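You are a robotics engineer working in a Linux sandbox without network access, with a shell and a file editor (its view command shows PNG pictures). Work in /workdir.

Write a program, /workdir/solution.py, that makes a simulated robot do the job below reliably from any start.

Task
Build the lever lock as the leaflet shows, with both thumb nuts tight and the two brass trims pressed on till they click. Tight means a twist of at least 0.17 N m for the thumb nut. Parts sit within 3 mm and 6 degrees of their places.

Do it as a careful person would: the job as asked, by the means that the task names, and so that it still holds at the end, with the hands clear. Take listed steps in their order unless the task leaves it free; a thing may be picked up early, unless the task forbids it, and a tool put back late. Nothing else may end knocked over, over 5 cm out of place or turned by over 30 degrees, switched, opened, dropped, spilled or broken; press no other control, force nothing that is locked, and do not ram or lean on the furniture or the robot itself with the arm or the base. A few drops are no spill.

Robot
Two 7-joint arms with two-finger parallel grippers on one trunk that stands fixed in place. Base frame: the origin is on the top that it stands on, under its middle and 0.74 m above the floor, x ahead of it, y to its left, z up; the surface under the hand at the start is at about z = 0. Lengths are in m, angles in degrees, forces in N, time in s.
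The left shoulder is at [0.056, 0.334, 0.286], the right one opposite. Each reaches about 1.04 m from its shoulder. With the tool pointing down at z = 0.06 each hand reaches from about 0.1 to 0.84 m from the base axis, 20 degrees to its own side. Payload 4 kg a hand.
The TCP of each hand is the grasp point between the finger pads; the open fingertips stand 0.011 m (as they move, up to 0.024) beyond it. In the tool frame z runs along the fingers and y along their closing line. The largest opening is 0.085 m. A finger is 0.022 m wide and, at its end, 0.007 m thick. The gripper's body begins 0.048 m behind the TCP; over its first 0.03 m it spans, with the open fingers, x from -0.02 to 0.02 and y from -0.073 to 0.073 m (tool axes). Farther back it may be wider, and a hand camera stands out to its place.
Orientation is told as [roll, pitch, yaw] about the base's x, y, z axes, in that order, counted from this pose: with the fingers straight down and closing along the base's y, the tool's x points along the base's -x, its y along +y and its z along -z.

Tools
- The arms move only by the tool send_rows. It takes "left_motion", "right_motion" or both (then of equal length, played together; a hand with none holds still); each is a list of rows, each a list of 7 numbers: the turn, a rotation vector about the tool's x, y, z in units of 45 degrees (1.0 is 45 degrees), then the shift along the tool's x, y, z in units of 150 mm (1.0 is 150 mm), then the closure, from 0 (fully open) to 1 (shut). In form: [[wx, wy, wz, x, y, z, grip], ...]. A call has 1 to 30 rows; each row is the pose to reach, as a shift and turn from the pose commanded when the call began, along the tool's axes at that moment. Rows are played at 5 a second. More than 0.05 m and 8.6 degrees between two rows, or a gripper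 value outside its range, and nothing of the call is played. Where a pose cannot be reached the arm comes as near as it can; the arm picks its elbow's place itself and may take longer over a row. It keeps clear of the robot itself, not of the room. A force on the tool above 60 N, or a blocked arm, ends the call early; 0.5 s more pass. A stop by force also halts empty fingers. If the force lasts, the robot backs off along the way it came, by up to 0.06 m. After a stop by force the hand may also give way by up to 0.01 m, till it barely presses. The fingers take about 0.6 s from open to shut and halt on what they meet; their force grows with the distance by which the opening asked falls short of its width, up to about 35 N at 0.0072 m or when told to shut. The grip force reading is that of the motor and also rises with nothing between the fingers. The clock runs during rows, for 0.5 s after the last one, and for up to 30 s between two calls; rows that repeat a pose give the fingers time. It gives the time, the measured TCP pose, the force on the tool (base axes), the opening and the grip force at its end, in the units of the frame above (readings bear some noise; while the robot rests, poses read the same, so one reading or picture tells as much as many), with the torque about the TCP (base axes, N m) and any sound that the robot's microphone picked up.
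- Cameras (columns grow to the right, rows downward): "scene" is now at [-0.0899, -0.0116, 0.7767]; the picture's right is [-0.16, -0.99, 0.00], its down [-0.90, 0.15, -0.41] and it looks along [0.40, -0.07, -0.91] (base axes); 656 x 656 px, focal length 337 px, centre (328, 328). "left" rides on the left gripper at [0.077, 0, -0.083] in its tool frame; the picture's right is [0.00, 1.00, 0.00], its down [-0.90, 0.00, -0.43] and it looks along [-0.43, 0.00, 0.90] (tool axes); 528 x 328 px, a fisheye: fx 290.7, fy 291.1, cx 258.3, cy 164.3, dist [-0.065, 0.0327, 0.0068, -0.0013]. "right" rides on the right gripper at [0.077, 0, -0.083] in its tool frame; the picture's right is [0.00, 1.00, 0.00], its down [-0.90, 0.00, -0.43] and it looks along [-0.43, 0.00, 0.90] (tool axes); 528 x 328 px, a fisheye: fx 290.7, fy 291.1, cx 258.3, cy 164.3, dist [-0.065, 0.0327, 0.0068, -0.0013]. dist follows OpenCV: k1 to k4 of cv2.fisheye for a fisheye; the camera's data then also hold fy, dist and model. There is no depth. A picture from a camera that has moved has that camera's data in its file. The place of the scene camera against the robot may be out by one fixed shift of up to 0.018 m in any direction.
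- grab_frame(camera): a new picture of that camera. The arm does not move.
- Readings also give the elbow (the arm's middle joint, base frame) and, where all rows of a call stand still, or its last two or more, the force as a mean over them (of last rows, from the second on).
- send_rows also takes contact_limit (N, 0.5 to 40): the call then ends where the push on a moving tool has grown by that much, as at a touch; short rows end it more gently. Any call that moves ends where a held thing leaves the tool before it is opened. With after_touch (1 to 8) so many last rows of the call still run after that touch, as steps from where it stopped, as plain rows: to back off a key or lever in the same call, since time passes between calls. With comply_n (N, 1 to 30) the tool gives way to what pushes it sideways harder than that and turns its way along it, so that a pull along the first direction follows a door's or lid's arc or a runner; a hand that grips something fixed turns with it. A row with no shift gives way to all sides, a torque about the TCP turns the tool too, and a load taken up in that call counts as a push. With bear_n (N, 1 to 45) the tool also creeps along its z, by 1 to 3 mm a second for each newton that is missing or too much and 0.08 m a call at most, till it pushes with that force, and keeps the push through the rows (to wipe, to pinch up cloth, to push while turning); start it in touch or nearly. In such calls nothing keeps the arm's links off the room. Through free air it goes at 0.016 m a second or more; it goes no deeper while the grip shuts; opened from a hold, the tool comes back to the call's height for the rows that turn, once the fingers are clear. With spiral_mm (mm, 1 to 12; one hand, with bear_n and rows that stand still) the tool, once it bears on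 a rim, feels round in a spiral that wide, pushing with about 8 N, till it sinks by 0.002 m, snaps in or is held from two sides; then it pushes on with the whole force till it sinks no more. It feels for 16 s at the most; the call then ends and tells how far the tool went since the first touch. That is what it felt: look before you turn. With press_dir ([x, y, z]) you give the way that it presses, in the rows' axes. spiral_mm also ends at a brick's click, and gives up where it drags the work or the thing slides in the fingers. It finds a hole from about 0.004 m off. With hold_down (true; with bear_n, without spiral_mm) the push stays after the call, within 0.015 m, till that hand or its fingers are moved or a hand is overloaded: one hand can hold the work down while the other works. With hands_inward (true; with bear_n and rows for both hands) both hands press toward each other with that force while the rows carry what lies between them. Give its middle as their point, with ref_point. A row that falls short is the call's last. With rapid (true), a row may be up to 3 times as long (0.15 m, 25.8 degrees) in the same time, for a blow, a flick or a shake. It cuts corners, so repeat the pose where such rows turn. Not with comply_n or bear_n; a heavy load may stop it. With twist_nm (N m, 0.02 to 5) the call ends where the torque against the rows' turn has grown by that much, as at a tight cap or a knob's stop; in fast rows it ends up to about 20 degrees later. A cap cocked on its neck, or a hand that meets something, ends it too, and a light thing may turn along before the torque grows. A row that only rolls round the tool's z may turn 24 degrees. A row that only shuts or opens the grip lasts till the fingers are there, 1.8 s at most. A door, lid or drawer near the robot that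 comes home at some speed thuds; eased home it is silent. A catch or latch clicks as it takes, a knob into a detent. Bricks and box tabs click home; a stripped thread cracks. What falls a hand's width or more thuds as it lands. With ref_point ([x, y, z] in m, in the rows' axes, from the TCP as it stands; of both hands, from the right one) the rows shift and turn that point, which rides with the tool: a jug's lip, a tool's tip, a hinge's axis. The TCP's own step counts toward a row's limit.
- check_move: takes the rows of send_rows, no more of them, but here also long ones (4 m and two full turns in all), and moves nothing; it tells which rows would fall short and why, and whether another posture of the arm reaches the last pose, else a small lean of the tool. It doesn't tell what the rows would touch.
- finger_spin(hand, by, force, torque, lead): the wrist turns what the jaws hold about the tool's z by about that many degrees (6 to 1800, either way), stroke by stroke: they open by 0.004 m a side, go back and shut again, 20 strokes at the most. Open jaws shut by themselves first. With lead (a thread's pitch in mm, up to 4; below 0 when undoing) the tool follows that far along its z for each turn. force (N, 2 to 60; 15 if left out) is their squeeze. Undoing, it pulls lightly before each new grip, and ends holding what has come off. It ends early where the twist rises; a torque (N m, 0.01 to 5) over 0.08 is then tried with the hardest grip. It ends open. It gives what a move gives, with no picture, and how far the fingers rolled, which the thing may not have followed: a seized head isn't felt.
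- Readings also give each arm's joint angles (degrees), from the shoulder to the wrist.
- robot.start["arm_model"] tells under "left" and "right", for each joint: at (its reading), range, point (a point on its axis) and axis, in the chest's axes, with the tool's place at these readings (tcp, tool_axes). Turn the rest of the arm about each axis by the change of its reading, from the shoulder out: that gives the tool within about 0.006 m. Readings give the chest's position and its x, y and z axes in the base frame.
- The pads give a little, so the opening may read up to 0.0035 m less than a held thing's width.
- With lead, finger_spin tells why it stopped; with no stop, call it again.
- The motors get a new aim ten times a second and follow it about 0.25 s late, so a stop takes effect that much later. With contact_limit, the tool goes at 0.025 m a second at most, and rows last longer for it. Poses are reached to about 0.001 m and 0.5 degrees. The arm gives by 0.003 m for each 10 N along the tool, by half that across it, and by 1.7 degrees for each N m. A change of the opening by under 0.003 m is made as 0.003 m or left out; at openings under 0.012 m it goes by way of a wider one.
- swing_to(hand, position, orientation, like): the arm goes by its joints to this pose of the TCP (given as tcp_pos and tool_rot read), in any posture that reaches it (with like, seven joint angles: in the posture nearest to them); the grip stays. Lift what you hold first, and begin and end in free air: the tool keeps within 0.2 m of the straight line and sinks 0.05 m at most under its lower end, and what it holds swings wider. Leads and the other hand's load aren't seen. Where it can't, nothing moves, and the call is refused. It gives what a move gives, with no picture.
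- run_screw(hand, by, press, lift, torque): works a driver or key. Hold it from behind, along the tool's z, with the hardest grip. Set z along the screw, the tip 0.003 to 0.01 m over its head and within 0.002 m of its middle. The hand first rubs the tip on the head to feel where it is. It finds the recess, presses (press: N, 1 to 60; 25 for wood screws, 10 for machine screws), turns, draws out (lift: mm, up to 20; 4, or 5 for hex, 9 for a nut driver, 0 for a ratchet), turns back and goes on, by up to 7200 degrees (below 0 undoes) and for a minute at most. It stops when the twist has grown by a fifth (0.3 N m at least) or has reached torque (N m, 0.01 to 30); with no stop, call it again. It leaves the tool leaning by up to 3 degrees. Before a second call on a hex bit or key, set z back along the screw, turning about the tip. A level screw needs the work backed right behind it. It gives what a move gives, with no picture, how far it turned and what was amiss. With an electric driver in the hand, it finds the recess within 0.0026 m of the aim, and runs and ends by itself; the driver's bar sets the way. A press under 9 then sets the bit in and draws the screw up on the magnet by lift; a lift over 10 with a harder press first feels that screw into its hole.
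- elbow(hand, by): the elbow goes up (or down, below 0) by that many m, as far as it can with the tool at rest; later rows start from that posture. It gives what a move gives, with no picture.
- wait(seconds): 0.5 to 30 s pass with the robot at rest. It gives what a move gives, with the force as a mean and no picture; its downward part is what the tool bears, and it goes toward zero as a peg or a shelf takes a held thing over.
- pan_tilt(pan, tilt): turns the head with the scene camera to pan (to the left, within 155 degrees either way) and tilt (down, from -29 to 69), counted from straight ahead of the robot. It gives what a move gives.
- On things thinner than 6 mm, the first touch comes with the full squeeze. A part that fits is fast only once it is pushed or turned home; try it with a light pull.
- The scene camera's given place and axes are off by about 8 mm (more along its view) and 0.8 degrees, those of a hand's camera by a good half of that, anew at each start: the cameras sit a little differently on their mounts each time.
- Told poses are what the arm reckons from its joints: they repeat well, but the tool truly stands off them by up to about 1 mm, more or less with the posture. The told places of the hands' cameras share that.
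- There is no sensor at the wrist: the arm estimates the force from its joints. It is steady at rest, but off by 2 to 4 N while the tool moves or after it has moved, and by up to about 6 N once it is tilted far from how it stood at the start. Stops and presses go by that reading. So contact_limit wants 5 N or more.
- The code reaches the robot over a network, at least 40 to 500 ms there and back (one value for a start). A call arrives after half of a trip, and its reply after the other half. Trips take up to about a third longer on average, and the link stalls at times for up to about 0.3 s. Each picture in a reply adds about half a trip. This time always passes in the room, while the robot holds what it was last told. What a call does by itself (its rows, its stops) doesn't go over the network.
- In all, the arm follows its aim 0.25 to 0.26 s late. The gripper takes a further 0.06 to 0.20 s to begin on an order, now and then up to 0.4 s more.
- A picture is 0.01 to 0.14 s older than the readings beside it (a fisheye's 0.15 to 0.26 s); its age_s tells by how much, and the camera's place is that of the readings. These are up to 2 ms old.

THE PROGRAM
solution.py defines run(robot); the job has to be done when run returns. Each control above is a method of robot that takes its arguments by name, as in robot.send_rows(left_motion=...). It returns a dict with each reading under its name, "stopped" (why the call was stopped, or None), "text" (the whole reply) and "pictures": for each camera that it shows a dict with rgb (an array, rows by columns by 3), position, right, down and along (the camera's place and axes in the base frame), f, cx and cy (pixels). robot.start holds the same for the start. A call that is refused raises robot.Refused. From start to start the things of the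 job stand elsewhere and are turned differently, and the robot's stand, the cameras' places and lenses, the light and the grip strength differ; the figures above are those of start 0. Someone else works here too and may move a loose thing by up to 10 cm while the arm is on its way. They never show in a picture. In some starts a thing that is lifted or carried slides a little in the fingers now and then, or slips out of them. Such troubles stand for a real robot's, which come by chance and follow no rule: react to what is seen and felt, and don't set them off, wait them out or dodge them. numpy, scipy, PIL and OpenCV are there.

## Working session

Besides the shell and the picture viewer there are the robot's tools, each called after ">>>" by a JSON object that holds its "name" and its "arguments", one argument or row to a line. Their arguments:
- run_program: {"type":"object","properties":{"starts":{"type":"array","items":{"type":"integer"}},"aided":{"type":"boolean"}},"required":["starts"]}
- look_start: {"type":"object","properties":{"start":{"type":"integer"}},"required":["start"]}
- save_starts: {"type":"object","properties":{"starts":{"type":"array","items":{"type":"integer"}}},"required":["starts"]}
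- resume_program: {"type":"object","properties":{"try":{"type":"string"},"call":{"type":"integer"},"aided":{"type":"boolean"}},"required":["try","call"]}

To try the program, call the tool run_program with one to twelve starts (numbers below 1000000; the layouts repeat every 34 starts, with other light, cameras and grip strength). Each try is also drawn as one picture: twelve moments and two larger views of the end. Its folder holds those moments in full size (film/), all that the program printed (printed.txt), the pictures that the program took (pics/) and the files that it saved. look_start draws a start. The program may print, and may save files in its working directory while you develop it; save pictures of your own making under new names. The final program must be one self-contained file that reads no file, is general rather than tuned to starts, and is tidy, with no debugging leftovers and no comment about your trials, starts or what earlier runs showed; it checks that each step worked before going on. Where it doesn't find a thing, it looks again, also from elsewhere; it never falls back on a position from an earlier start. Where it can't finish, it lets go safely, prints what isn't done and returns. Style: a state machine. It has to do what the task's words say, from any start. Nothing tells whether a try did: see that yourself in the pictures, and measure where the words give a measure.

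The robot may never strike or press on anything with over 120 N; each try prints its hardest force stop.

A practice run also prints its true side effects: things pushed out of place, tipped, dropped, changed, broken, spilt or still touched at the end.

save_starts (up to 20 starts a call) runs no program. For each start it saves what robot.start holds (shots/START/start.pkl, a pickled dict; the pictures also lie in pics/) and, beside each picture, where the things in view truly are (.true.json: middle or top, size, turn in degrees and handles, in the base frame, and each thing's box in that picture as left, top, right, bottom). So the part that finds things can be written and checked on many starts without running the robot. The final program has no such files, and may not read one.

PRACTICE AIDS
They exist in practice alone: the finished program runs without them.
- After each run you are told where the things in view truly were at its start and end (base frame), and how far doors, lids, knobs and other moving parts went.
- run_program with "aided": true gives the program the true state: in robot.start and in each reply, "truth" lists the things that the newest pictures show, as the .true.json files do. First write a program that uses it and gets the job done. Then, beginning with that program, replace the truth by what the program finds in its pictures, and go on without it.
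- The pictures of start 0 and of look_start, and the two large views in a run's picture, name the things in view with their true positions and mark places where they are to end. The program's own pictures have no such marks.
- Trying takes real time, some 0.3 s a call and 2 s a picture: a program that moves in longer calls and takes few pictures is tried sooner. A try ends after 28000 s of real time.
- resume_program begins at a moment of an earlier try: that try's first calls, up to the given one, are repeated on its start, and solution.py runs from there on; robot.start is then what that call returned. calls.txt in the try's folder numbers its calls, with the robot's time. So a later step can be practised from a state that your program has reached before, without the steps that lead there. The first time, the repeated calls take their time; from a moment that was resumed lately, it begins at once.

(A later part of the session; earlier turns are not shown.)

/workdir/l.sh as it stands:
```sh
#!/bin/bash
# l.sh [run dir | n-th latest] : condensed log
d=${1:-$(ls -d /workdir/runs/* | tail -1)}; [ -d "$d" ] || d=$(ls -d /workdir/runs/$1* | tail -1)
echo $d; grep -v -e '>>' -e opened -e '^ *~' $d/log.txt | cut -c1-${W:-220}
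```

>>> {"name": "resume_program", "arguments": {
  "try": "018_start28",
  "call": 514
}}

```text
start 28: the program ran to its end; ended at 1168 s after 90 calls; force stops 0; side effects: none; picture: runs/019_start28/film.png
truly, at the start (base frame, m): latch bolt middle [0.218, 0.053, 0.009], turned 77.0 degrees; latch spring middle [0.28, 0.051, 0.007], turned -44.0 degrees; latch follower middle [0.208, -0.062, 0.011], turned 142.0 degrees; snib slide middle [0.138, 0.178, 0.01], turned -120.0 degrees; dead bolt middle [0.282, -0.086, 0.012], turned 80.0 degrees; red lever plate middle [0.427, 0.191, 0.018], turned 5.0 degrees; blue lever plate middle [0.525, 0.143, 0.018], turned 5.0 degrees; yellow lever plate middle [0.333, 0.183, 0.018], turned 5.0 degrees; green lever plate middle [0.338, 0.128, 0.018], turned 5.0 degrees; purple lever plate middle [0.431, 0.135, 0.018], turned 5.0 degrees; key barrel middle [0.045, 0.118, 0.011], turned -26.0 degrees; spacer sleeve middle [0.683, 0.256, 0.013], turned -132.0 degrees; spacer sleeve middle [0.539, -0.039, 0.013], turned 117.0 degrees; clear lock plate middle [0.709, -0.093, 0.009], turned -52.0 degrees; spindle knob middle [0.715, 0.071, 0.034], turned 78.0 degrees; lever key middle [0.619, 0.175, 0.044], turned 1.0 degrees
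truly, at the end (base frame, m): latch bolt middle [0.378, 0.024, 0.031], turned 0.0 degrees; latch spring middle [0.461, 0.028, 0.029], turned 0.0 degrees; latch follower middle [0.435, -0.005, 0.033], turned 0.0 degrees; snib slide middle [0.485, -0.039, 0.032], turned 0.0 degrees; dead bolt middle [0.365, -0.015, 0.034], turned 0.0 degrees; red lever plate middle [0.383, -0.016, 0.028], turned 1.0 degrees; blue lever plate middle [0.383, -0.015, 0.032], turned 1.0 degrees; yellow lever plate middle [0.383, -0.016, 0.036], turned 1.0 degrees; green lever plate middle [0.383, -0.015, 0.04], turned 0.0 degrees; purple lever plate middle [0.383, -0.015, 0.044], turned 1.0 degrees; key barrel middle [0.387, -0.041, 0.033], turned 0.0 degrees; spacer sleeve middle [0.353, -0.047, 0.035], turned 130.0 degrees; spacer sleeve middle [0.47, 0.005, 0.035], turned 97.0 degrees; clear lock plate middle [0.411, -0.007, 0.056], turned 0.0 degrees; spindle knob middle [0.715, 0.071, 0.034], turned 78.0 degrees; lever key middle [0.619, 0.175, 0.044], turned 1.0 degrees
```

```bash
cd /workdir; W=400 ./l.sh
```

```text
/workdir/runs/019_start28
0 0s key 1.0283_0.5428_1042.5
446 0s resumed /workdir/runs/018_start28/st/0.5574_0.5919_1104.6.pkl
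449 1051s round touch [-0.00 -0.09 0.58] [-1.10 -0.60 2.10]
450 1052s press None [0.10 0.01 0.58] [-2.10 -1.40 5.80] 0.00
451 1054s press None [0.10 0.01 0.48] [-3.10 -2.30 9.60] 0.00
452 1055s press None [0.10 0.01 0.48] [-4.00 -3.00 13.30] 0.00
453 1057s press None [0.10 0.01 0.38] [-5.00 -3.90 17.10] 0.00
454 1059s press None [0.10 0.01 0.38] [-6.00 -4.90 21.00] 0.00
455 1060s press None [0.10 0.01 0.28] [-6.90 -5.70 24.70] 0.00
456 1062s press None [0.10 0.01 0.28] [-7.90 -6.50 28.50] 0.00
457 1063s !! send_rows None ['heard: snap']
457 1063s press None [0.20 -0.29 -0.42] [-8.40 -7.30 31.00] 0.00
458 1065s press None [0.20 -0.29 -0.42] [-9.00 -7.80 34.60] 0.00
459 1066s press None [0.20 -0.29 -0.42] [-10.10 -8.60 38.30] 0.00
460 1068s press None [0.20 -0.29 -0.42] [-11.00 -9.50 42.10] 0.00
461 1069s press None [0.20 -0.29 -0.42] [-11.90 -10.30 45.90] 0.00
468 1083s oval touch [0.20 -0.03 0.68] [-2.40 -1.00 0.60]
469 1084s press None [0.30 0.27 0.58] [-3.10 -1.50 4.30] 0.00
470 1086s press None [0.30 0.47 0.48] [-4.10 -2.50 8.70] 0.00
471 1088s press None [0.40 0.47 0.58] [-5.10 -3.60 13.00] 0.00
472 1089s press None [0.50 0.47 0.48] [-6.00 -4.20 17.10] 0.00
473 1091s !! send_rows None ['heard: snap']
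473 1091s press None [0.00 -0.03 -0.72] [-6.40 -4.90 19.10] 0.00
474 1092s press None [0.00 -0.03 -0.82] [-7.50 -5.90 23.40] 0.00
475 1094s press None [0.00 -0.03 -0.82] [-8.30 -6.70 27.60] 0.00
476 1095s press None [0.00 -0.03 -0.82] [-9.30 -7.60 31.70] 0.00
477 1097s press None [0.00 -0.03 -0.82] [-10.20 -8.50 35.90] 0.00
478 1098s press None [0.00 -0.03 -0.82] [-11.00 -9.20 40.10] 0.00
479 1100s press None [0.00 -0.03 -0.82] [-12.00 -9.90 44.20] 0.00
480 1102s press None [0.00 -0.03 -0.82] [-12.80 -10.80 48.50] 0.00
488 1117s grip 21.10 [0.00] [0.07 -0.10 0.02]
489 1118s turn 2 1.69 0.04 21.10
490 1119s turn 4 3.89 0.11 21.10
491 1120s turn 6 5.79 0.14 21.10
492 1121s turn 8 8.09 0.02 21.10
493 1122s turn 10 9.99 0.04 21.10
494 1123s turn 12 11.79 0.13 21.10
495 1124s turn 14 13.99 0.00 21.10
496 1125s turn 16 15.89 0.06 21.10
497 1126s turn 18 17.89 -0.05 21.10
498 1127s turn 20 19.89 0.15 21.10
499 1128s turn 22 21.89 0.08 21.10
500 1129s turn 24 24.09 0.02 21.10
501 1130s turn 26 25.89 -0.08 21.10
502 1131s turn 28 27.79 0.10 21.10
503 1132s turn 30 29.99 -0.06 21.10
504 1133s turn 32 31.89 -0.02 21.10
505 1134s turn 34 33.89 0.00 21.10
506 1135s turn 36 35.89 -0.08 21.10
507 1136s turn 38 37.89 -0.04 21.10
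508 1137s turn 40 39.99 0.07 21.10
509 1138s open 0.07
512 1142s grip 5.60 [45.00] [0.16 -0.17 -0.22]
513 1143s turn 2 1.79 0.15 5.60
514 1144s turn 4 3.49 0.27 5.60
515 1145s turn 6 5.79 0.03 5.60
516 1146s turn 8 7.59 0.04 5.60
517 1147s turn 10 9.69 0.16 5.60
518 1148s turn 12 11.69 0.15 5.60
519 1149s turn 14 13.59 0.03 5.20
520 1150s turn 16 15.49 -0.07 5.20
521 1151s turn 18 17.59 0.08 5.20
522 1152s turn 20 19.69 0.10 5.60
523 1153s turn 22 21.59 0.14 5.60
524 1154s turn 24 23.49 0.20 5.60
525 1155s turn 26 25.79 0.15 5.60
526 1156s turn 28 27.59 0.23 5.60
527 1157s turn 30 29.69 0.26 5.60
528 1158s turn 32 31.79 0.21 5.60
529 1159s turn 34 33.49 0.09 5.60
530 1160s turn 36 35.59 0.13 5.60
531 1161s turn 38 37.79 0.12 5.60
532 1162s turn 40 39.59 0.10 5.60
533 1164s open -0.10
```

```bash
cd /workdir && wc -l src/*.py dev/*.py && cat build.sh l.sh
```

```text
   231 src/10_geometry.py
    95 src/20_shapes.py
   148 src/25_parts.py
   294 src/30_pictures.py
   239 src/40_finding.py
   217 src/50_limb.py
   152 src/60_arm.py
    62 src/65_views.py
   158 src/70_planning.py
   258 src/80_job.py
    34 dev/ba0.py
    79 dev/ba1.py
    51 dev/ba2.py
    40 dev/base0.py
    30 dev/bot.py
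    23 dev/cam.py
    27 dev/col0.py
    25 dev/fake.py
    38 dev/fing.py
    28 dev/fing2.py
    10 dev/parts0.py
    62 dev/parts1.py
   103 dev/r_dev.py
    27 dev/r_prof.py
    26 dev/r_survey.py
    21 dev/scene0.py
     7 dev/t_aims.py
    18 dev/t_find.py
    31 dev/t_plan.py
    13 dev/t_survey.py
    70 dev/tools.py
  2617 total
#!/bin/bash
# build.sh [extra dev file] : concatenates src into solution.py
cat /workdir/src/[1-8]*.py "$@" > /workdir/solution.py
python -c "import ast,sys; ast.parse(open('/workdir/solution.py').read())" && wc -l /workdir/solution.py
#!/bin/bash
# l.sh [run dir | n-th latest] : condensed log
d=${1:-$(ls -d /workdir/runs/* | tail -1)}; [ -d "$d" ] || d=$(ls -d /workdir/runs/$1* | tail -1)
echo $d; grep -v -e '>>' -e opened -e '^ *~' $d/log.txt | cut -c1-${W:-220}
```

```bash
cd /workdir && cat src/10_geometry.py src/20_shapes.py src/25_parts.py
```

```text
import collections
import functools
import heapq
import itertools
import time

import cv2
import numpy as np
from scipy.ndimage import percentile_filter
from scipy.spatial import Delaunay
from scipy.spatial.distance import cdist
from scipy.spatial.transform import Rotation

# ----------------------------------------------------------------------------------------------
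# Poses (4 x 4 matrices; lengths in mm, angles in degrees)
# ----------------------------------------------------------------------------------------------

UP = np.array([0.0, 0.0, 1.0])
NO_LOAD = np.zeros((0, 4))


def shift(x=0.0, y=0.0, z=0.0):
    pose = np.eye(4)
    pose[:3, 3] = x, y, z
    return pose


def turn(x=0.0, y=0.0, z=0.0):
    """The pose that turns by this rotation vector."""
    pose = np.eye(4)
    pose[:3, :3] = cv2.Rodrigues(np.radians(np.array([x, y, z], float)))[0]
    return pose


def planar(x, y, z=0.0, yaw=0.0):
    return shift(x, y, z) @ turn(z=yaw)


def nudge(step):
    """The pose of six numbers: a shift, then a rotation vector."""
    return shift(*step[:3]) @ turn(*step[3:])


def inverse(pose):
    back = np.eye(4)
    back[:3, :3] = pose[:3, :3].T
    back[:3, 3] = -pose[:3, :3].T @ pose[:3, 3]
    return back


def apply(pose, points):
    return np.asarray(points, float) @ pose[:3, :3].T + pose[:3, 3]


def rotation_vector(pose):
    return Rotation.from_matrix(pose[:3, :3]).as_rotvec(degrees=True)


def yaw_of(pose):
    return float(np.degrees(np.arctan2(pose[1, 0] - pose[0, 1], pose[0, 0] + pose[1, 1])))


def tilt_of(pose):
    return float(np.degrees(np.arccos(np.clip(pose[2, 2], -1, 1))))


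def wrap(angle, period=360.0):
    return (angle + period / 2) % period - period / 2


def length(vectors):
    return np.linalg.norm(vectors, axis=-1)


def unit(vectors):
    return vectors / (length(vectors)[..., None] + 1e-12)


# ----------------------------------------------------------------------------------------------
# Solids: their edges for fitting to pictures, their volume for hiding and for collisions
# ----------------------------------------------------------------------------------------------

def arc(x, y, radius, start=0.0, end=360.0, radius_y=None):
    whole = end - start == 360
    count = max(3, int(abs(end - start) / 10) + (0 if whole else 1))
    angles = np.radians(np.linspace(start, end, count, endpoint=not whole))
    return np.c_[x + radius * np.cos(angles), y + (radius_y or radius) * np.sin(angles)]


def rectangle(x0, x1, y0, y1):
    return np.array([[x0, y0], [x1, y0], [x1, y1], [x0, y1]], float)


def rounded(x0, x1, y0, y1, radius):
    return np.r_[arc(x1 - radius, y1 - radius, radius, 0, 90), arc(x0 + radius, y1 - radius, radius, 90, 180),
                 arc(x0 + radius, y0 + radius, radius, 180, 270), arc(x1 - radius, y0 + radius, radius, 270, 360)]


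def prism(outline, z0, z1, hole=False):
    """A solid is a stack of anticlockwise outlines, and whether it is cut away."""
    outline = np.asarray(outline, float)
    return [np.c_[outline, np.full(len(outline), z)] for z in (z0, z1)], hole


def block(x0, x1, y0, y1, z0, z1, hole=False):
    return prism(rectangle(x0, x1, y0, y1), z0, z1, hole)


def lathe(x, y, profile, hole=False):
    return [np.c_[arc(x, y, radius), np.full(36, z)] for radius, z in profile], hole


def disc(x, y, radius, z0, z1, hole=False):
    return lathe(x, y, [(radius, z0), (radius, z1)], hole)


class Shape:
    CELL = 0.5

    def __init__(self, *solids, spacing=1.2, pose=np.eye(4), opaque=None):
        """The solids are drawn in axes of their own, which `pose` puts into the shape's.

        Of a see-through shape, only `opaque` hides anything."""
        self.solids, self.drawn, self.opaque = solids, inverse(pose), opaque
        parts = [self._edges(rings, hole, spacing) for rings, hole in solids]
        points, tangents, faces = (np.concatenate(a) for a in zip(*parts))
        self.low, self.high = points.min(0), points.max(0)
        self.points, self.tangents, self.faces = apply(pose, points), tangents @ pose[:3, :3].T, faces @ pose[:3, :3].T
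        self.crease = np.sum(faces[:, 0] * faces[:, 1], 1) < 0.8
        self._grid = None

    @staticmethod
    def _edges(rings, hole, spacing):
        """Points along all edges, with the edge's direction and its two faces' normals."""
        rings = np.array(rings)
        ahead = np.roll(rings, -1, 1)
        sides = unit(np.cross(ahead[1:] - rings[:-1], rings[1:] - ahead[:-1]))
        sides *= -1 if hole else 1
        caps = np.broadcast_to(UP, (1, *rings.shape[1:]))
        bands = np.concatenate([-caps, sides, caps])
        start = np.concatenate([rings, rings[:-1]]).reshape(-1, 3)
        end = np.concatenate([ahead, rings[1:]]).reshape(-1, 3)
        faces = np.stack([np.concatenate([bands[:-1], sides]).reshape(-1, 3),
                          np.concatenate([bands[1:], np.roll(sides, 1, 1)]).reshape(-1, 3)], 1)
        counts = np.maximum(1, np.round(length(end - start) / spacing + 0.013)).astype(int)
        edge = np.repeat(np.arange(len(counts)), counts)
        share = (np.arange(len(edge)) - (np.cumsum(counts) - counts)[edge] + 0.5) / counts[edge]
        return start[edge] + (end - start)[edge] * share[:, None], unit(end - start)[edge], faces[edge]

    @property
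    def grid(self):
        """Occupied cells, indexed z, y, x, with a free border."""
        if self._grid is None:
            size = np.ceil((self.high - self.low) / self.CELL).astype(int) + 5
            grid = np.zeros(size[::-1], np.uint8)
            for rings, hole in self.solids:
                heights = [ring[0, 2] for ring in rings]
                for layer in range(size[2]):
                    z = self.low[2] + (layer - 2) * self.CELL
                    if heights[0] <= z <= heights[-1]:
                        at = np.interp(z, heights, np.arange(len(rings)))
                        k = min(int(at), len(rings) - 2)
                        ring = rings[k] + (rings[k + 1] - rings[k]) * (at - k)
                        cells = ((ring[:, :2] - self.low[:2]) / self.CELL + 2) * 16
                        cv2.fillPoly(grid[layer], [np.round(cells).astype(np.int32)], int(not hole), shift=4)
            cross = cv2.getStructuringElement(cv2.MORPH_CROSS, (3, 3))
            self._grid = np.array([cv2.erode(layer, cross) for layer in grid], bool)
        return self._grid

    def contains(self, points):
        return self._contains(apply(self.drawn, points))

    def _contains(self, points):
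        grid = self.grid
        cells = ((points - self.low) / self.CELL + 2.5).astype(int)
        cells = np.clip(cells, 0, np.array(grid.shape[::-1]) - 1)
        return grid[cells[..., 2], cells[..., 1], cells[..., 0]]

    def hides(self, points, eye):
        """Which points (own axes) this shape hides from the eye."""
        if self.opaque:
            return self.opaque.hides(points, eye)
        points, eye = apply(self.drawn, points), apply(self.drawn, eye)
        way = unit(eye - points)
        with np.errstate(divide="ignore", invalid="ignore"):
            a, b = (self.low - points) / way, (self.high - points) / way
        near = np.maximum(np.nanmax(np.minimum(a, b), 1), 0.9)
        far = np.minimum(np.nanmin(np.maximum(a, b), 1), length(eye - points))
        hidden = np.zeros(len(points), bool)
        hit = np.flatnonzero(near < far)
        if len(hit):
            steps = near[hit, None] + (far - near)[hit, None] * np.linspace(0, 1, 32) ** 1.5
            hidden[hit] = self._contains(points[hit, None] + way[hit, None] * steps[..., None]).any(1)
        return hidden

    def visible(self, eye):
        """Indices of the edge points that show from the eye, and which of them are outlines."""
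        facing = np.einsum("nkj,nj->nk", self.faces, eye - self.points) > 0
        outline = facing[:, 0] != facing[:, 1]
        index = np.flatnonzero(outline | (self.crease & facing[:, 0]))
        index = index[~self.hides(self.points[index], eye)]
        return index, outline[index]


class Assembly:
    """Shapes, each in a pose of its own, that are fitted to a picture as one."""

    def __init__(self, members):
        self.members = members
        self.points = np.concatenate([apply(pose, shape.points) for shape, pose in members])
        self.tangents = np.concatenate([shape.tangents @ pose[:3, :3].T for shape, pose in members])

    def hides(self, points, eye):
        return hidden_by(self.members, points, eye)

    def visible(self, eye):
        found, first = [], 0
        for rank, (shape, pose) in enumerate(self.members):
            index, outline = shape.visible(apply(inverse(pose), eye))
            shown = ~hidden_by(self.members[:rank] + self.members[rank + 1:], self.points[first + index], eye)
            found.append((first + index[shown], outline[shown]))
            first += len(shape.points)
        return tuple(np.concatenate(column) for column in zip(*found))


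def hidden_by(things, points, eye):
    hidden = np.zeros(len(points), bool)
    for shape, pose in things:
        back = inverse(pose)
        hidden[~hidden] = shape.hides(apply(back, points[~hidden]), apply(back, eye))
    return hidden


# ----------------------------------------------------------------------------------------------
# The gripper, in the tool's axes
# ----------------------------------------------------------------------------------------------

WIDE = 85.2
DOWN = turn(y=180)
CAMERA_MOUNT = shift(77, 0, -83) @ turn(y=-25.5) @ turn(z=90)


def tip_depth(opening):
    """How far the fingertips stand beyond the TCP; they swing on links 57.5 mm long."""
    return np.sqrt(57.5 ** 2 - (opening / 2 - 5.7) ** 2) - 33.3


def finger_poses(tool, opening):
    return [tool @ turn(z=side) @ shift(0, opening / 2, tip_depth(opening)) for side in (0, 180)]


# One finger, from the middle of its pad's end, a little larger than life: what it may hide.
FINGER = Shape(block(-12, 12, -0.8, 8.5, -39, 1), block(-9, 9, 8, 14.5, -42, -4),
               block(-21, 21, -8, 35, -62, -37), spacing=5)


# The same finger and the rest of the hand as they are: what they may touch.
FINGER_BODY = Shape(block(-11, 11, 0, 3.7, -38, 0), block(-11, 11, 3.7, 7.5, -38, 0),
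                    block(-7.5, 7.5, 7.5, 13.5, -40, -6), block(-19.5, 19.5, -4, 33, -60, -40), spacing=3)
HAND_BODY = Shape(block(-20, 20, -45, 45, -60, -49), block(-20, 20, -8, 8, -60, -49), disc(0, 0, 38, -133, -70),
                  block(30, 99, -14, 14, -115, -83), block(-56, -30, -17, 17, -121, -83),
                  block(30, 84, -46, 46, -175, -132), spacing=8)


@functools.cache
def hand_points(*openings):
    """Points on the hand, with its fingers at each of these openings."""
    fingers = [apply(pose, FINGER_BODY.points) for opening in openings for pose in finger_poses(np.eye(4), opening)]
    return np.concatenate([HAND_BODY.points, *fingers])


def open_pads():
    """The rubber and metal layers of both pads with the gripper wide open."""
    half = np.array([(9.45, -28.15), (11, -26.6), (11, 7.6), (7.8, 10.8)])
    outline = np.r_[half, half[::-1] * (-1, 1)]
    layers = [(42.8, 44.45), (44.45, 49.4), (-44.45, -42.8), (-49.4, -44.45)]
    return Shape(*(prism(outline, *layer) for layer in layers), spacing=0.8, pose=turn(x=90))


PADS = open_pads()
PAD_ROOTS = Shape(block(-13, 8, -55, 55, -36, -26), spacing=5)


# ----------------------------------------------------------------------------------------------
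# The lock's case. Its axes: x along the long side, y from the keyhole's wall toward the latch.
# ----------------------------------------------------------------------------------------------

FLOOR, RIM, STUD_TOP, PLATE = 22.5, 46.8, 60.3, 3.9
PIVOT, SPINDLE, KEYHOLE = (-8, -8), (28, -8), (-22, -34)
STUDS = (-56, -40), (60, 12)


def pin(x, y, radius, top):
    return lathe(x, y, [(radius, FLOOR), (radius, top - 1.5), (radius - 1, top)])


def ring(x, y, inner, outer, z0, z1):
    return disc(x, y, outer, z0, z1), disc(x, y, inner, z0, z1, hole=True)


def keyhole(radius, slot, reach):
    start = np.degrees(np.arcsin(slot / radius))
    return np.r_[arc(0, 0, radius, start - 90, 270 - start), [(-slot, -reach), (slot, -reach)]]


CASE = Shape(
    prism(rounded(-86, 86, -74, 74, 3), 0.6, 17.8),
    block(-80, 80, -60, 60, 17.8, FLOOR),
    prism([(-80, -60), (80, -60), (80, -38.1), (76.15, -38.1), (76.15, -56.15), (-76.15, -56.15),
           (-76.15, -22.9), (-80, -22.9)], FLOOR, RIM),
    prism([(80, -26), (80, 60), (-80, 60), (-80, 46), (-76.15, 46), (-76.15, 56.15), (76.15, 56.15),
           (76.15, -26)], FLOOR, RIM),
    block(-80, -76.15, 7, 24.1, FLOOR, RIM),
    *ring(*SPINDLE, 11.4, 14.5, FLOOR, 25.5), *ring(*KEYHOLE, 9.35, 12.3, FLOOR, 25.1),
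    block(-23.45, -20.55, -43.3, -39.05, FLOOR, 25.1),
    pin(*PIVOT, 3.45, 47), pin(14.35, 6.8, 2, 34), pin(26.05, 12, 2, 34),
    *(pin(x, y, 3.05, STUD_TOP) for x, y in STUDS),
    block(-35.8, -26.2, 39.8, 45, FLOOR, 30.5), block(-35.8, -26.2, 25.2, 30.3, FLOOR, 30.5),
    block(15.2, 21.3, 39.9, 45.8, FLOOR, 30.6), block(30.7, 33.4, 29.2, 40.8, FLOOR, 25.7),
    block(66.8, 76.15, 27.2, 42.8, FLOOR, 35.4),
    *(block(x - 2.2, x + 2.2, y - 1.3, y + 1.3, FLOOR, 28) for x in (37.5, 62.6) for y in (26.7, 43.5)),
    *(disc(x, y, 3.35, 17.8, 19.3) for x in (-76.45, 76.45) for y in (-67.2, 67.2)),
    disc(30, -44.1, 3.35, FLOOR, 23.7), disc(-66.2, 15.9, 3.35, FLOOR, 23.7),
    spacing=1.5)
CASE_OUTLINE = Shape(block(-86, 86, -74, 74, 0, 17.8), block(-80, 80, -60, 60, 17.8, RIM),
                     block(-76, 76, -56, 56, FLOOR, RIM, hole=True), spacing=5)


# ----------------------------------------------------------------------------------------------
# The kit's parts, each in axes of its own with z up as it sits in the lock
# ----------------------------------------------------------------------------------------------

class Kind:
    """A kind of part.

    `grips` are (point 5 mm up the pads, closing direction, width, cost); `twins` are the turns that leave
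    the part looking the same; `rests` are its attitudes on the bench, the usual one first; `drop` is
    how far over its seat it is let go, where the fingers cannot follow it down."""

    def __init__(self, name, colour, shape, grips, turns=1, flip=None, rests=(), drop=0.0):
        self.name, self.colour, self.shape, self.grips, self.turns, self.drop = name, colour, shape, grips, turns, drop
        self.middle = (shape.points.min(0) + shape.points.max(0)) / 2
        self.radius = float(length(shape.points - self.middle).max())
        self.twins = [turn(z=360 / turns * k) for k in range(turns)]
        if flip:
            over = shift(z=self.middle[2]) @ turn(*flip) @ shift(z=-self.middle[2])
            self.twins += [over @ twin for twin in self.twins]
        self.rests = [self.resting(attitude) for attitude in (np.eye(4), *rests)]

    def resting(self, attitude):
        """The pose in this attitude with the middle over the origin and the lowest point at z = 0."""
        x, y, _ = apply(attitude, self.middle)
        return shift(-x, -y, -apply(attitude, self.shape.points)[:, 2].min()) @ attitude


def pinches(x, y, heights, yaw, width, cost=0.0):
    """Grips at one place; each one higher up holds less of the part and costs more."""
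    return [((x, y, z), yaw, width, cost + 0.6 * k) for k, z in enumerate(heights)]


def lever(name, notch, gate):
    outline = np.r_[[(-50.9, 12.9), (-50.9, -12.9), (-25, -12.9), (-19, notch), (-9, notch), (-3.5, -12.9), (0, -12.9)],
                    arc(0, 0, 12, -70, 70), [(0, 12.9)]]
    window = [(-40, -4.3), (-32, -4.3), (-32, gate - 2), (-25, gate - 2), (-25, -4.3), (-17, -4.3),
              (-17, 4.3), (-25, 4.3), (-25, gate + 2), (-32, gate + 2), (-32, 4.3), (-40, 4.3)]
    shape = Shape(prism(outline, 0, LEVER), disc(0, 0, 3.95, 0, LEVER, hole=True), prism(window, 0, LEVER, hole=True))
    return Kind(f"{name} lever", name, shape, pinches(-36, 0, (2, 3.5, 5), 90, 26), rests=[turn(x=180)], drop=2.5)


LEVER = 4.0
ROUND = 24
ON_SIDE = [turn(x=90), turn(x=-90)]
LEVERS = [lever("red", -11.2, 1.4), lever("blue", -8.1, -2.05), lever("yellow", -10.1, 0.4),
          lever("green", -11.8, 2.25), lever("purple", -8.8, -0.75)]
SPRING = Kind(
    "spring", "coil", Shape(disc(0, 0, 6.4, -16, 16), pose=shift(z=6.4) @ turn(y=90)),
    [grip for x in range(-8, 9, 2) for grip in pinches(x, 0, (5.6, 7, 8.5, 10), 90, 12.8, abs(x) / 8)] + pinches(0, 0, (6, 8), 0, 32, 3),
    turns=2, drop=3)
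LATCH = Kind(
    "latch bolt", "brass",
    Shape(prism([(-63.4, 9.9), (-51.1, -9.9), (-30.4, -9.9), (-30.4, 9.9)], 0, 17.9),
          block(-30.4, 53.9, -3.9, 3.9, 0, 15.8), block(53.9, 61.9, -17.7, 9.8, 0, 15.8)),
    [grip for x in (-6, 8, 22) for grip in pinches(x, 0, (7, 10, 13), 90, 8, abs(x + 4) / 20)], rests=[turn(x=180)])
SNIB = Kind(
    "snib", "orange",
    Shape(block(-16.8, -2.7, -8.9, 8.9, 0, 20), block(-2.7, 2.7, -5, 5, 0, 20), block(2.7, 11.1, -10.8, 10.8, 0, 20)),
    pinches(-2.85, 0, (9, 12, 15), 0, 28) + pinches(6, 0, (9, 12, 15), 90, 21.6, 3), flip=(180, 0, 0), rests=ON_SIDE)
FOLLOWER = Kind(
    "follower", "black",
    Shape(disc(0, 0, 10.9, 0, 22), block(-4.5, 4.5, -4.5, 4.5, 0, 22, hole=True),
          prism(apply(turn(z=114), np.c_[rectangle(10.3, 31, -3.45, 3.45), np.zeros(4)])[:, :2], 6.4, 16.2)),
    [grip for yaw in (24, 4, 44, -16, 64) for grip in pinches(0, 0, (11, 14, 17), yaw, 21.8, abs(yaw - 24) / 40)],
    rests=[turn(x=180)])
DEAD_BOLT = Kind(
    "dead bolt", "steel",
    Shape(block(-87, -54, -13.9, 13.9, 0, 17.6), block(-54, 12.2, -12, 12, 0, 3.8), disc(0, 0, 3.85, 0, 3.8, hole=True),
          block(-37.9, -33.2, -2.8, 2.8, 3.8, 24.8)),
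    pinches(-56, 0, (8, 11, 14), 90, 28) + pinches(-54, 0, (8, 11, 14), 90, 28, 0.5) + pinches(-85, 0, (8, 11, 14), 90, 28, 2))
SLEEVE = Kind(
    "sleeve", "white", Shape(*ring(0, 0, 3.5, 7.15, 0, 24.7)), pinches(0, 0, (13, 16, 19, 21), 90, 14.3),
    turns=ROUND, flip=(180, 0, 0), rests=[turn(y=90)], drop=10)
BARREL = Kind(
    "key barrel", "brass",
    Shape(prism(np.r_[arc(0, 0, 8.9, -75.4, 255.4), arc(0, 0, 4, 235.8, -55.8)], 0, 22)),
    [grip for yaw in (0, 20, -20, 40, -40) for grip in pinches(0, 0, (11, 14, 17), yaw, 17.8, abs(yaw) / 40)],
    flip=(0, 180, 0))
HANDLE = block(-36, 5.2, 5.2, 19, PLATE, 16.5)
COVER = Kind(
    "clear plate", None,
    Shape(block(-79.4, 79.4, -59.4, 59.4, 0, PLATE), block(-76.4, 76.4, -56.4, 56.4, PLATE - 0.01, PLATE, hole=True),
          HANDLE, *ring(*SPINDLE, 17.4, 19.7, PLATE, 4.5),
          prism(arc(-22, -38.1, 14.5, radius_y=19.55), PLATE, 4.5),
          prism(arc(-22, -38.1, 12.55, radius_y=17.6), PLATE, 4.5, hole=True),
          disc(*SPINDLE, 6.85, PLATE - 0.01, PLATE, hole=True),
          *(disc(x, y, 3.46, PLATE - 0.01, PLATE, hole=True) for x, y in STUDS), spacing=2, opaque=Shape(HANDLE)),
    pinches(-6, 12.1, (9.5, 11.5, 13), 90, 13.8) + pinches(-15.4, 12.1, (9.5, 11.5, 13), 0, 41.2, 2))
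NUT = Kind(
    "thumb nut", "brass", Shape(disc(0, 0, 9, 0, 3), disc(0, 0, 11.6, 3, 13), disc(0, 0, 3.2, 0, 13, hole=True)),
    pinches(0, 0, (6.5, 8.5, 10), 90, 23.4), turns=ROUND)
ROUND_TRIM = Kind(
    "round trim", "brass", Shape(*ring(0, 0, 6.8, 16.4, 0, 7.7)), pinches(0, 0, (5.5, 6.5, 7.5), 90, 33), turns=ROUND)
OVAL_TRIM = Kind(
    "oval trim", "brass",
    Shape(prism(arc(0, -4.05, 12, radius_y=17), 0, 7.7), prism(keyhole(4.45, 2.8, 13.9), 0, 7.7, hole=True)),
    pinches(0, -4.05, (5.5, 6.5, 7.5), 0, 24) + pinches(0, -4.05, (5.5, 6.5, 7.5), 90, 34, 3))
KEY = Kind(
    "key", "steel",
    Shape(prism(arc(0, 59.1, 15.8, radius_y=12.7), -2.4, 2.4), prism(arc(0, 61.7, 8, radius_y=5.7), -2.4, 2.4, hole=True),
          block(-3.2, 3.2, 0, 46.6, -2.2, 2.2), block(-13, -3.2, 1, 21, -1.8, 1.8), pose=turn(z=90) @ turn(x=90)),
    pinches(0, 0, (53, 56), 0, 4.8))
KNOB = Kind(
    "knob", "white",
    Shape(block(-3.5, 3.5, -3.5, 3.5, 0, 34.6),
          lathe(0, 0, [(10, 34.6), (10, 37.5), (6.3, 39), (6.3, 46.8), (13.5, 49.8), (17.2, 53.8), (18.1, 58.8),
                       (17, 63.8), (14, 66.8), (9, 68)])),
    [grip for yaw in range(0, 90, 15) for grip in pinches(0, 0, (55, 57), yaw, 36, min(yaw, 90 - yaw) / 90)],
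    turns=4, rests=[turn(y=76), turn(y=180)])

BOARD = 8.0
LEVER_BOARD = Kind(
    "lever board", None,
    Shape(block(-137, 137, -50, 50, 0, BOARD),
          *(block(x - 28, x + 28, y - 8, y + 8, BOARD, 16) for x, y in ((-94, -28), (0, -28), (94, -28), (-94, 28), (0, 28))),
          *(disc(x, y, 1.8, BOARD, 14) for x in (82, 106) for y in (20, 36)), spacing=4), [])
KEY_BOARD = Kind(
    "key board", None,
    Shape(block(-30, 91, -83, 28, 0, BOARD), block(-14, 14, -17.5, 14.5, BOARD, 33),
          block(47, 75, -14, 14, BOARD, 33), block(57, 65, -4, 4, BOARD, 33, hole=True),
          disc(0, -61, 2.8, BOARD, 18), disc(61, -61, 2.8, BOARD, 18), spacing=2.5), [])
BOARDS = [LEVER_BOARD, KEY_BOARD]
KEY_STAND = shift(z=BOARD)


# ----------------------------------------------------------------------------------------------
# The leaflet: the parts in their order, with their places in the case's axes
# ----------------------------------------------------------------------------------------------

LID = RIM + PLATE
STEPS = [
    (SPRING, planar(50.1, 35, FLOOR)),
    (LATCH, planar(-32, 35, FLOOR)),
    (SNIB, planar(78, -32, FLOOR)),
    (FOLLOWER, planar(*SPINDLE, FLOOR)),
    (DEAD_BOLT, planar(*PIVOT, FLOOR)),
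    *((kind, planar(*PIVOT, FLOOR + 3.8 + LEVER * layer)) for layer, kind in enumerate(LEVERS)),
    *((SLEEVE, planar(*stud, FLOOR)) for stud in STUDS),
    (BARREL, planar(*KEYHOLE, FLOOR)),
    (COVER, planar(0, 0, RIM)),
    *((NUT, planar(*stud, LID)) for stud in STUDS),
    (OVAL_TRIM, planar(*KEYHOLE, LID)),
    (ROUND_TRIM, planar(*SPINDLE, LID)),
    (KEY, planar(*KEYHOLE, FLOOR)),
    (KNOB, planar(*SPINDLE, FLOOR + 1.3)),
]
```

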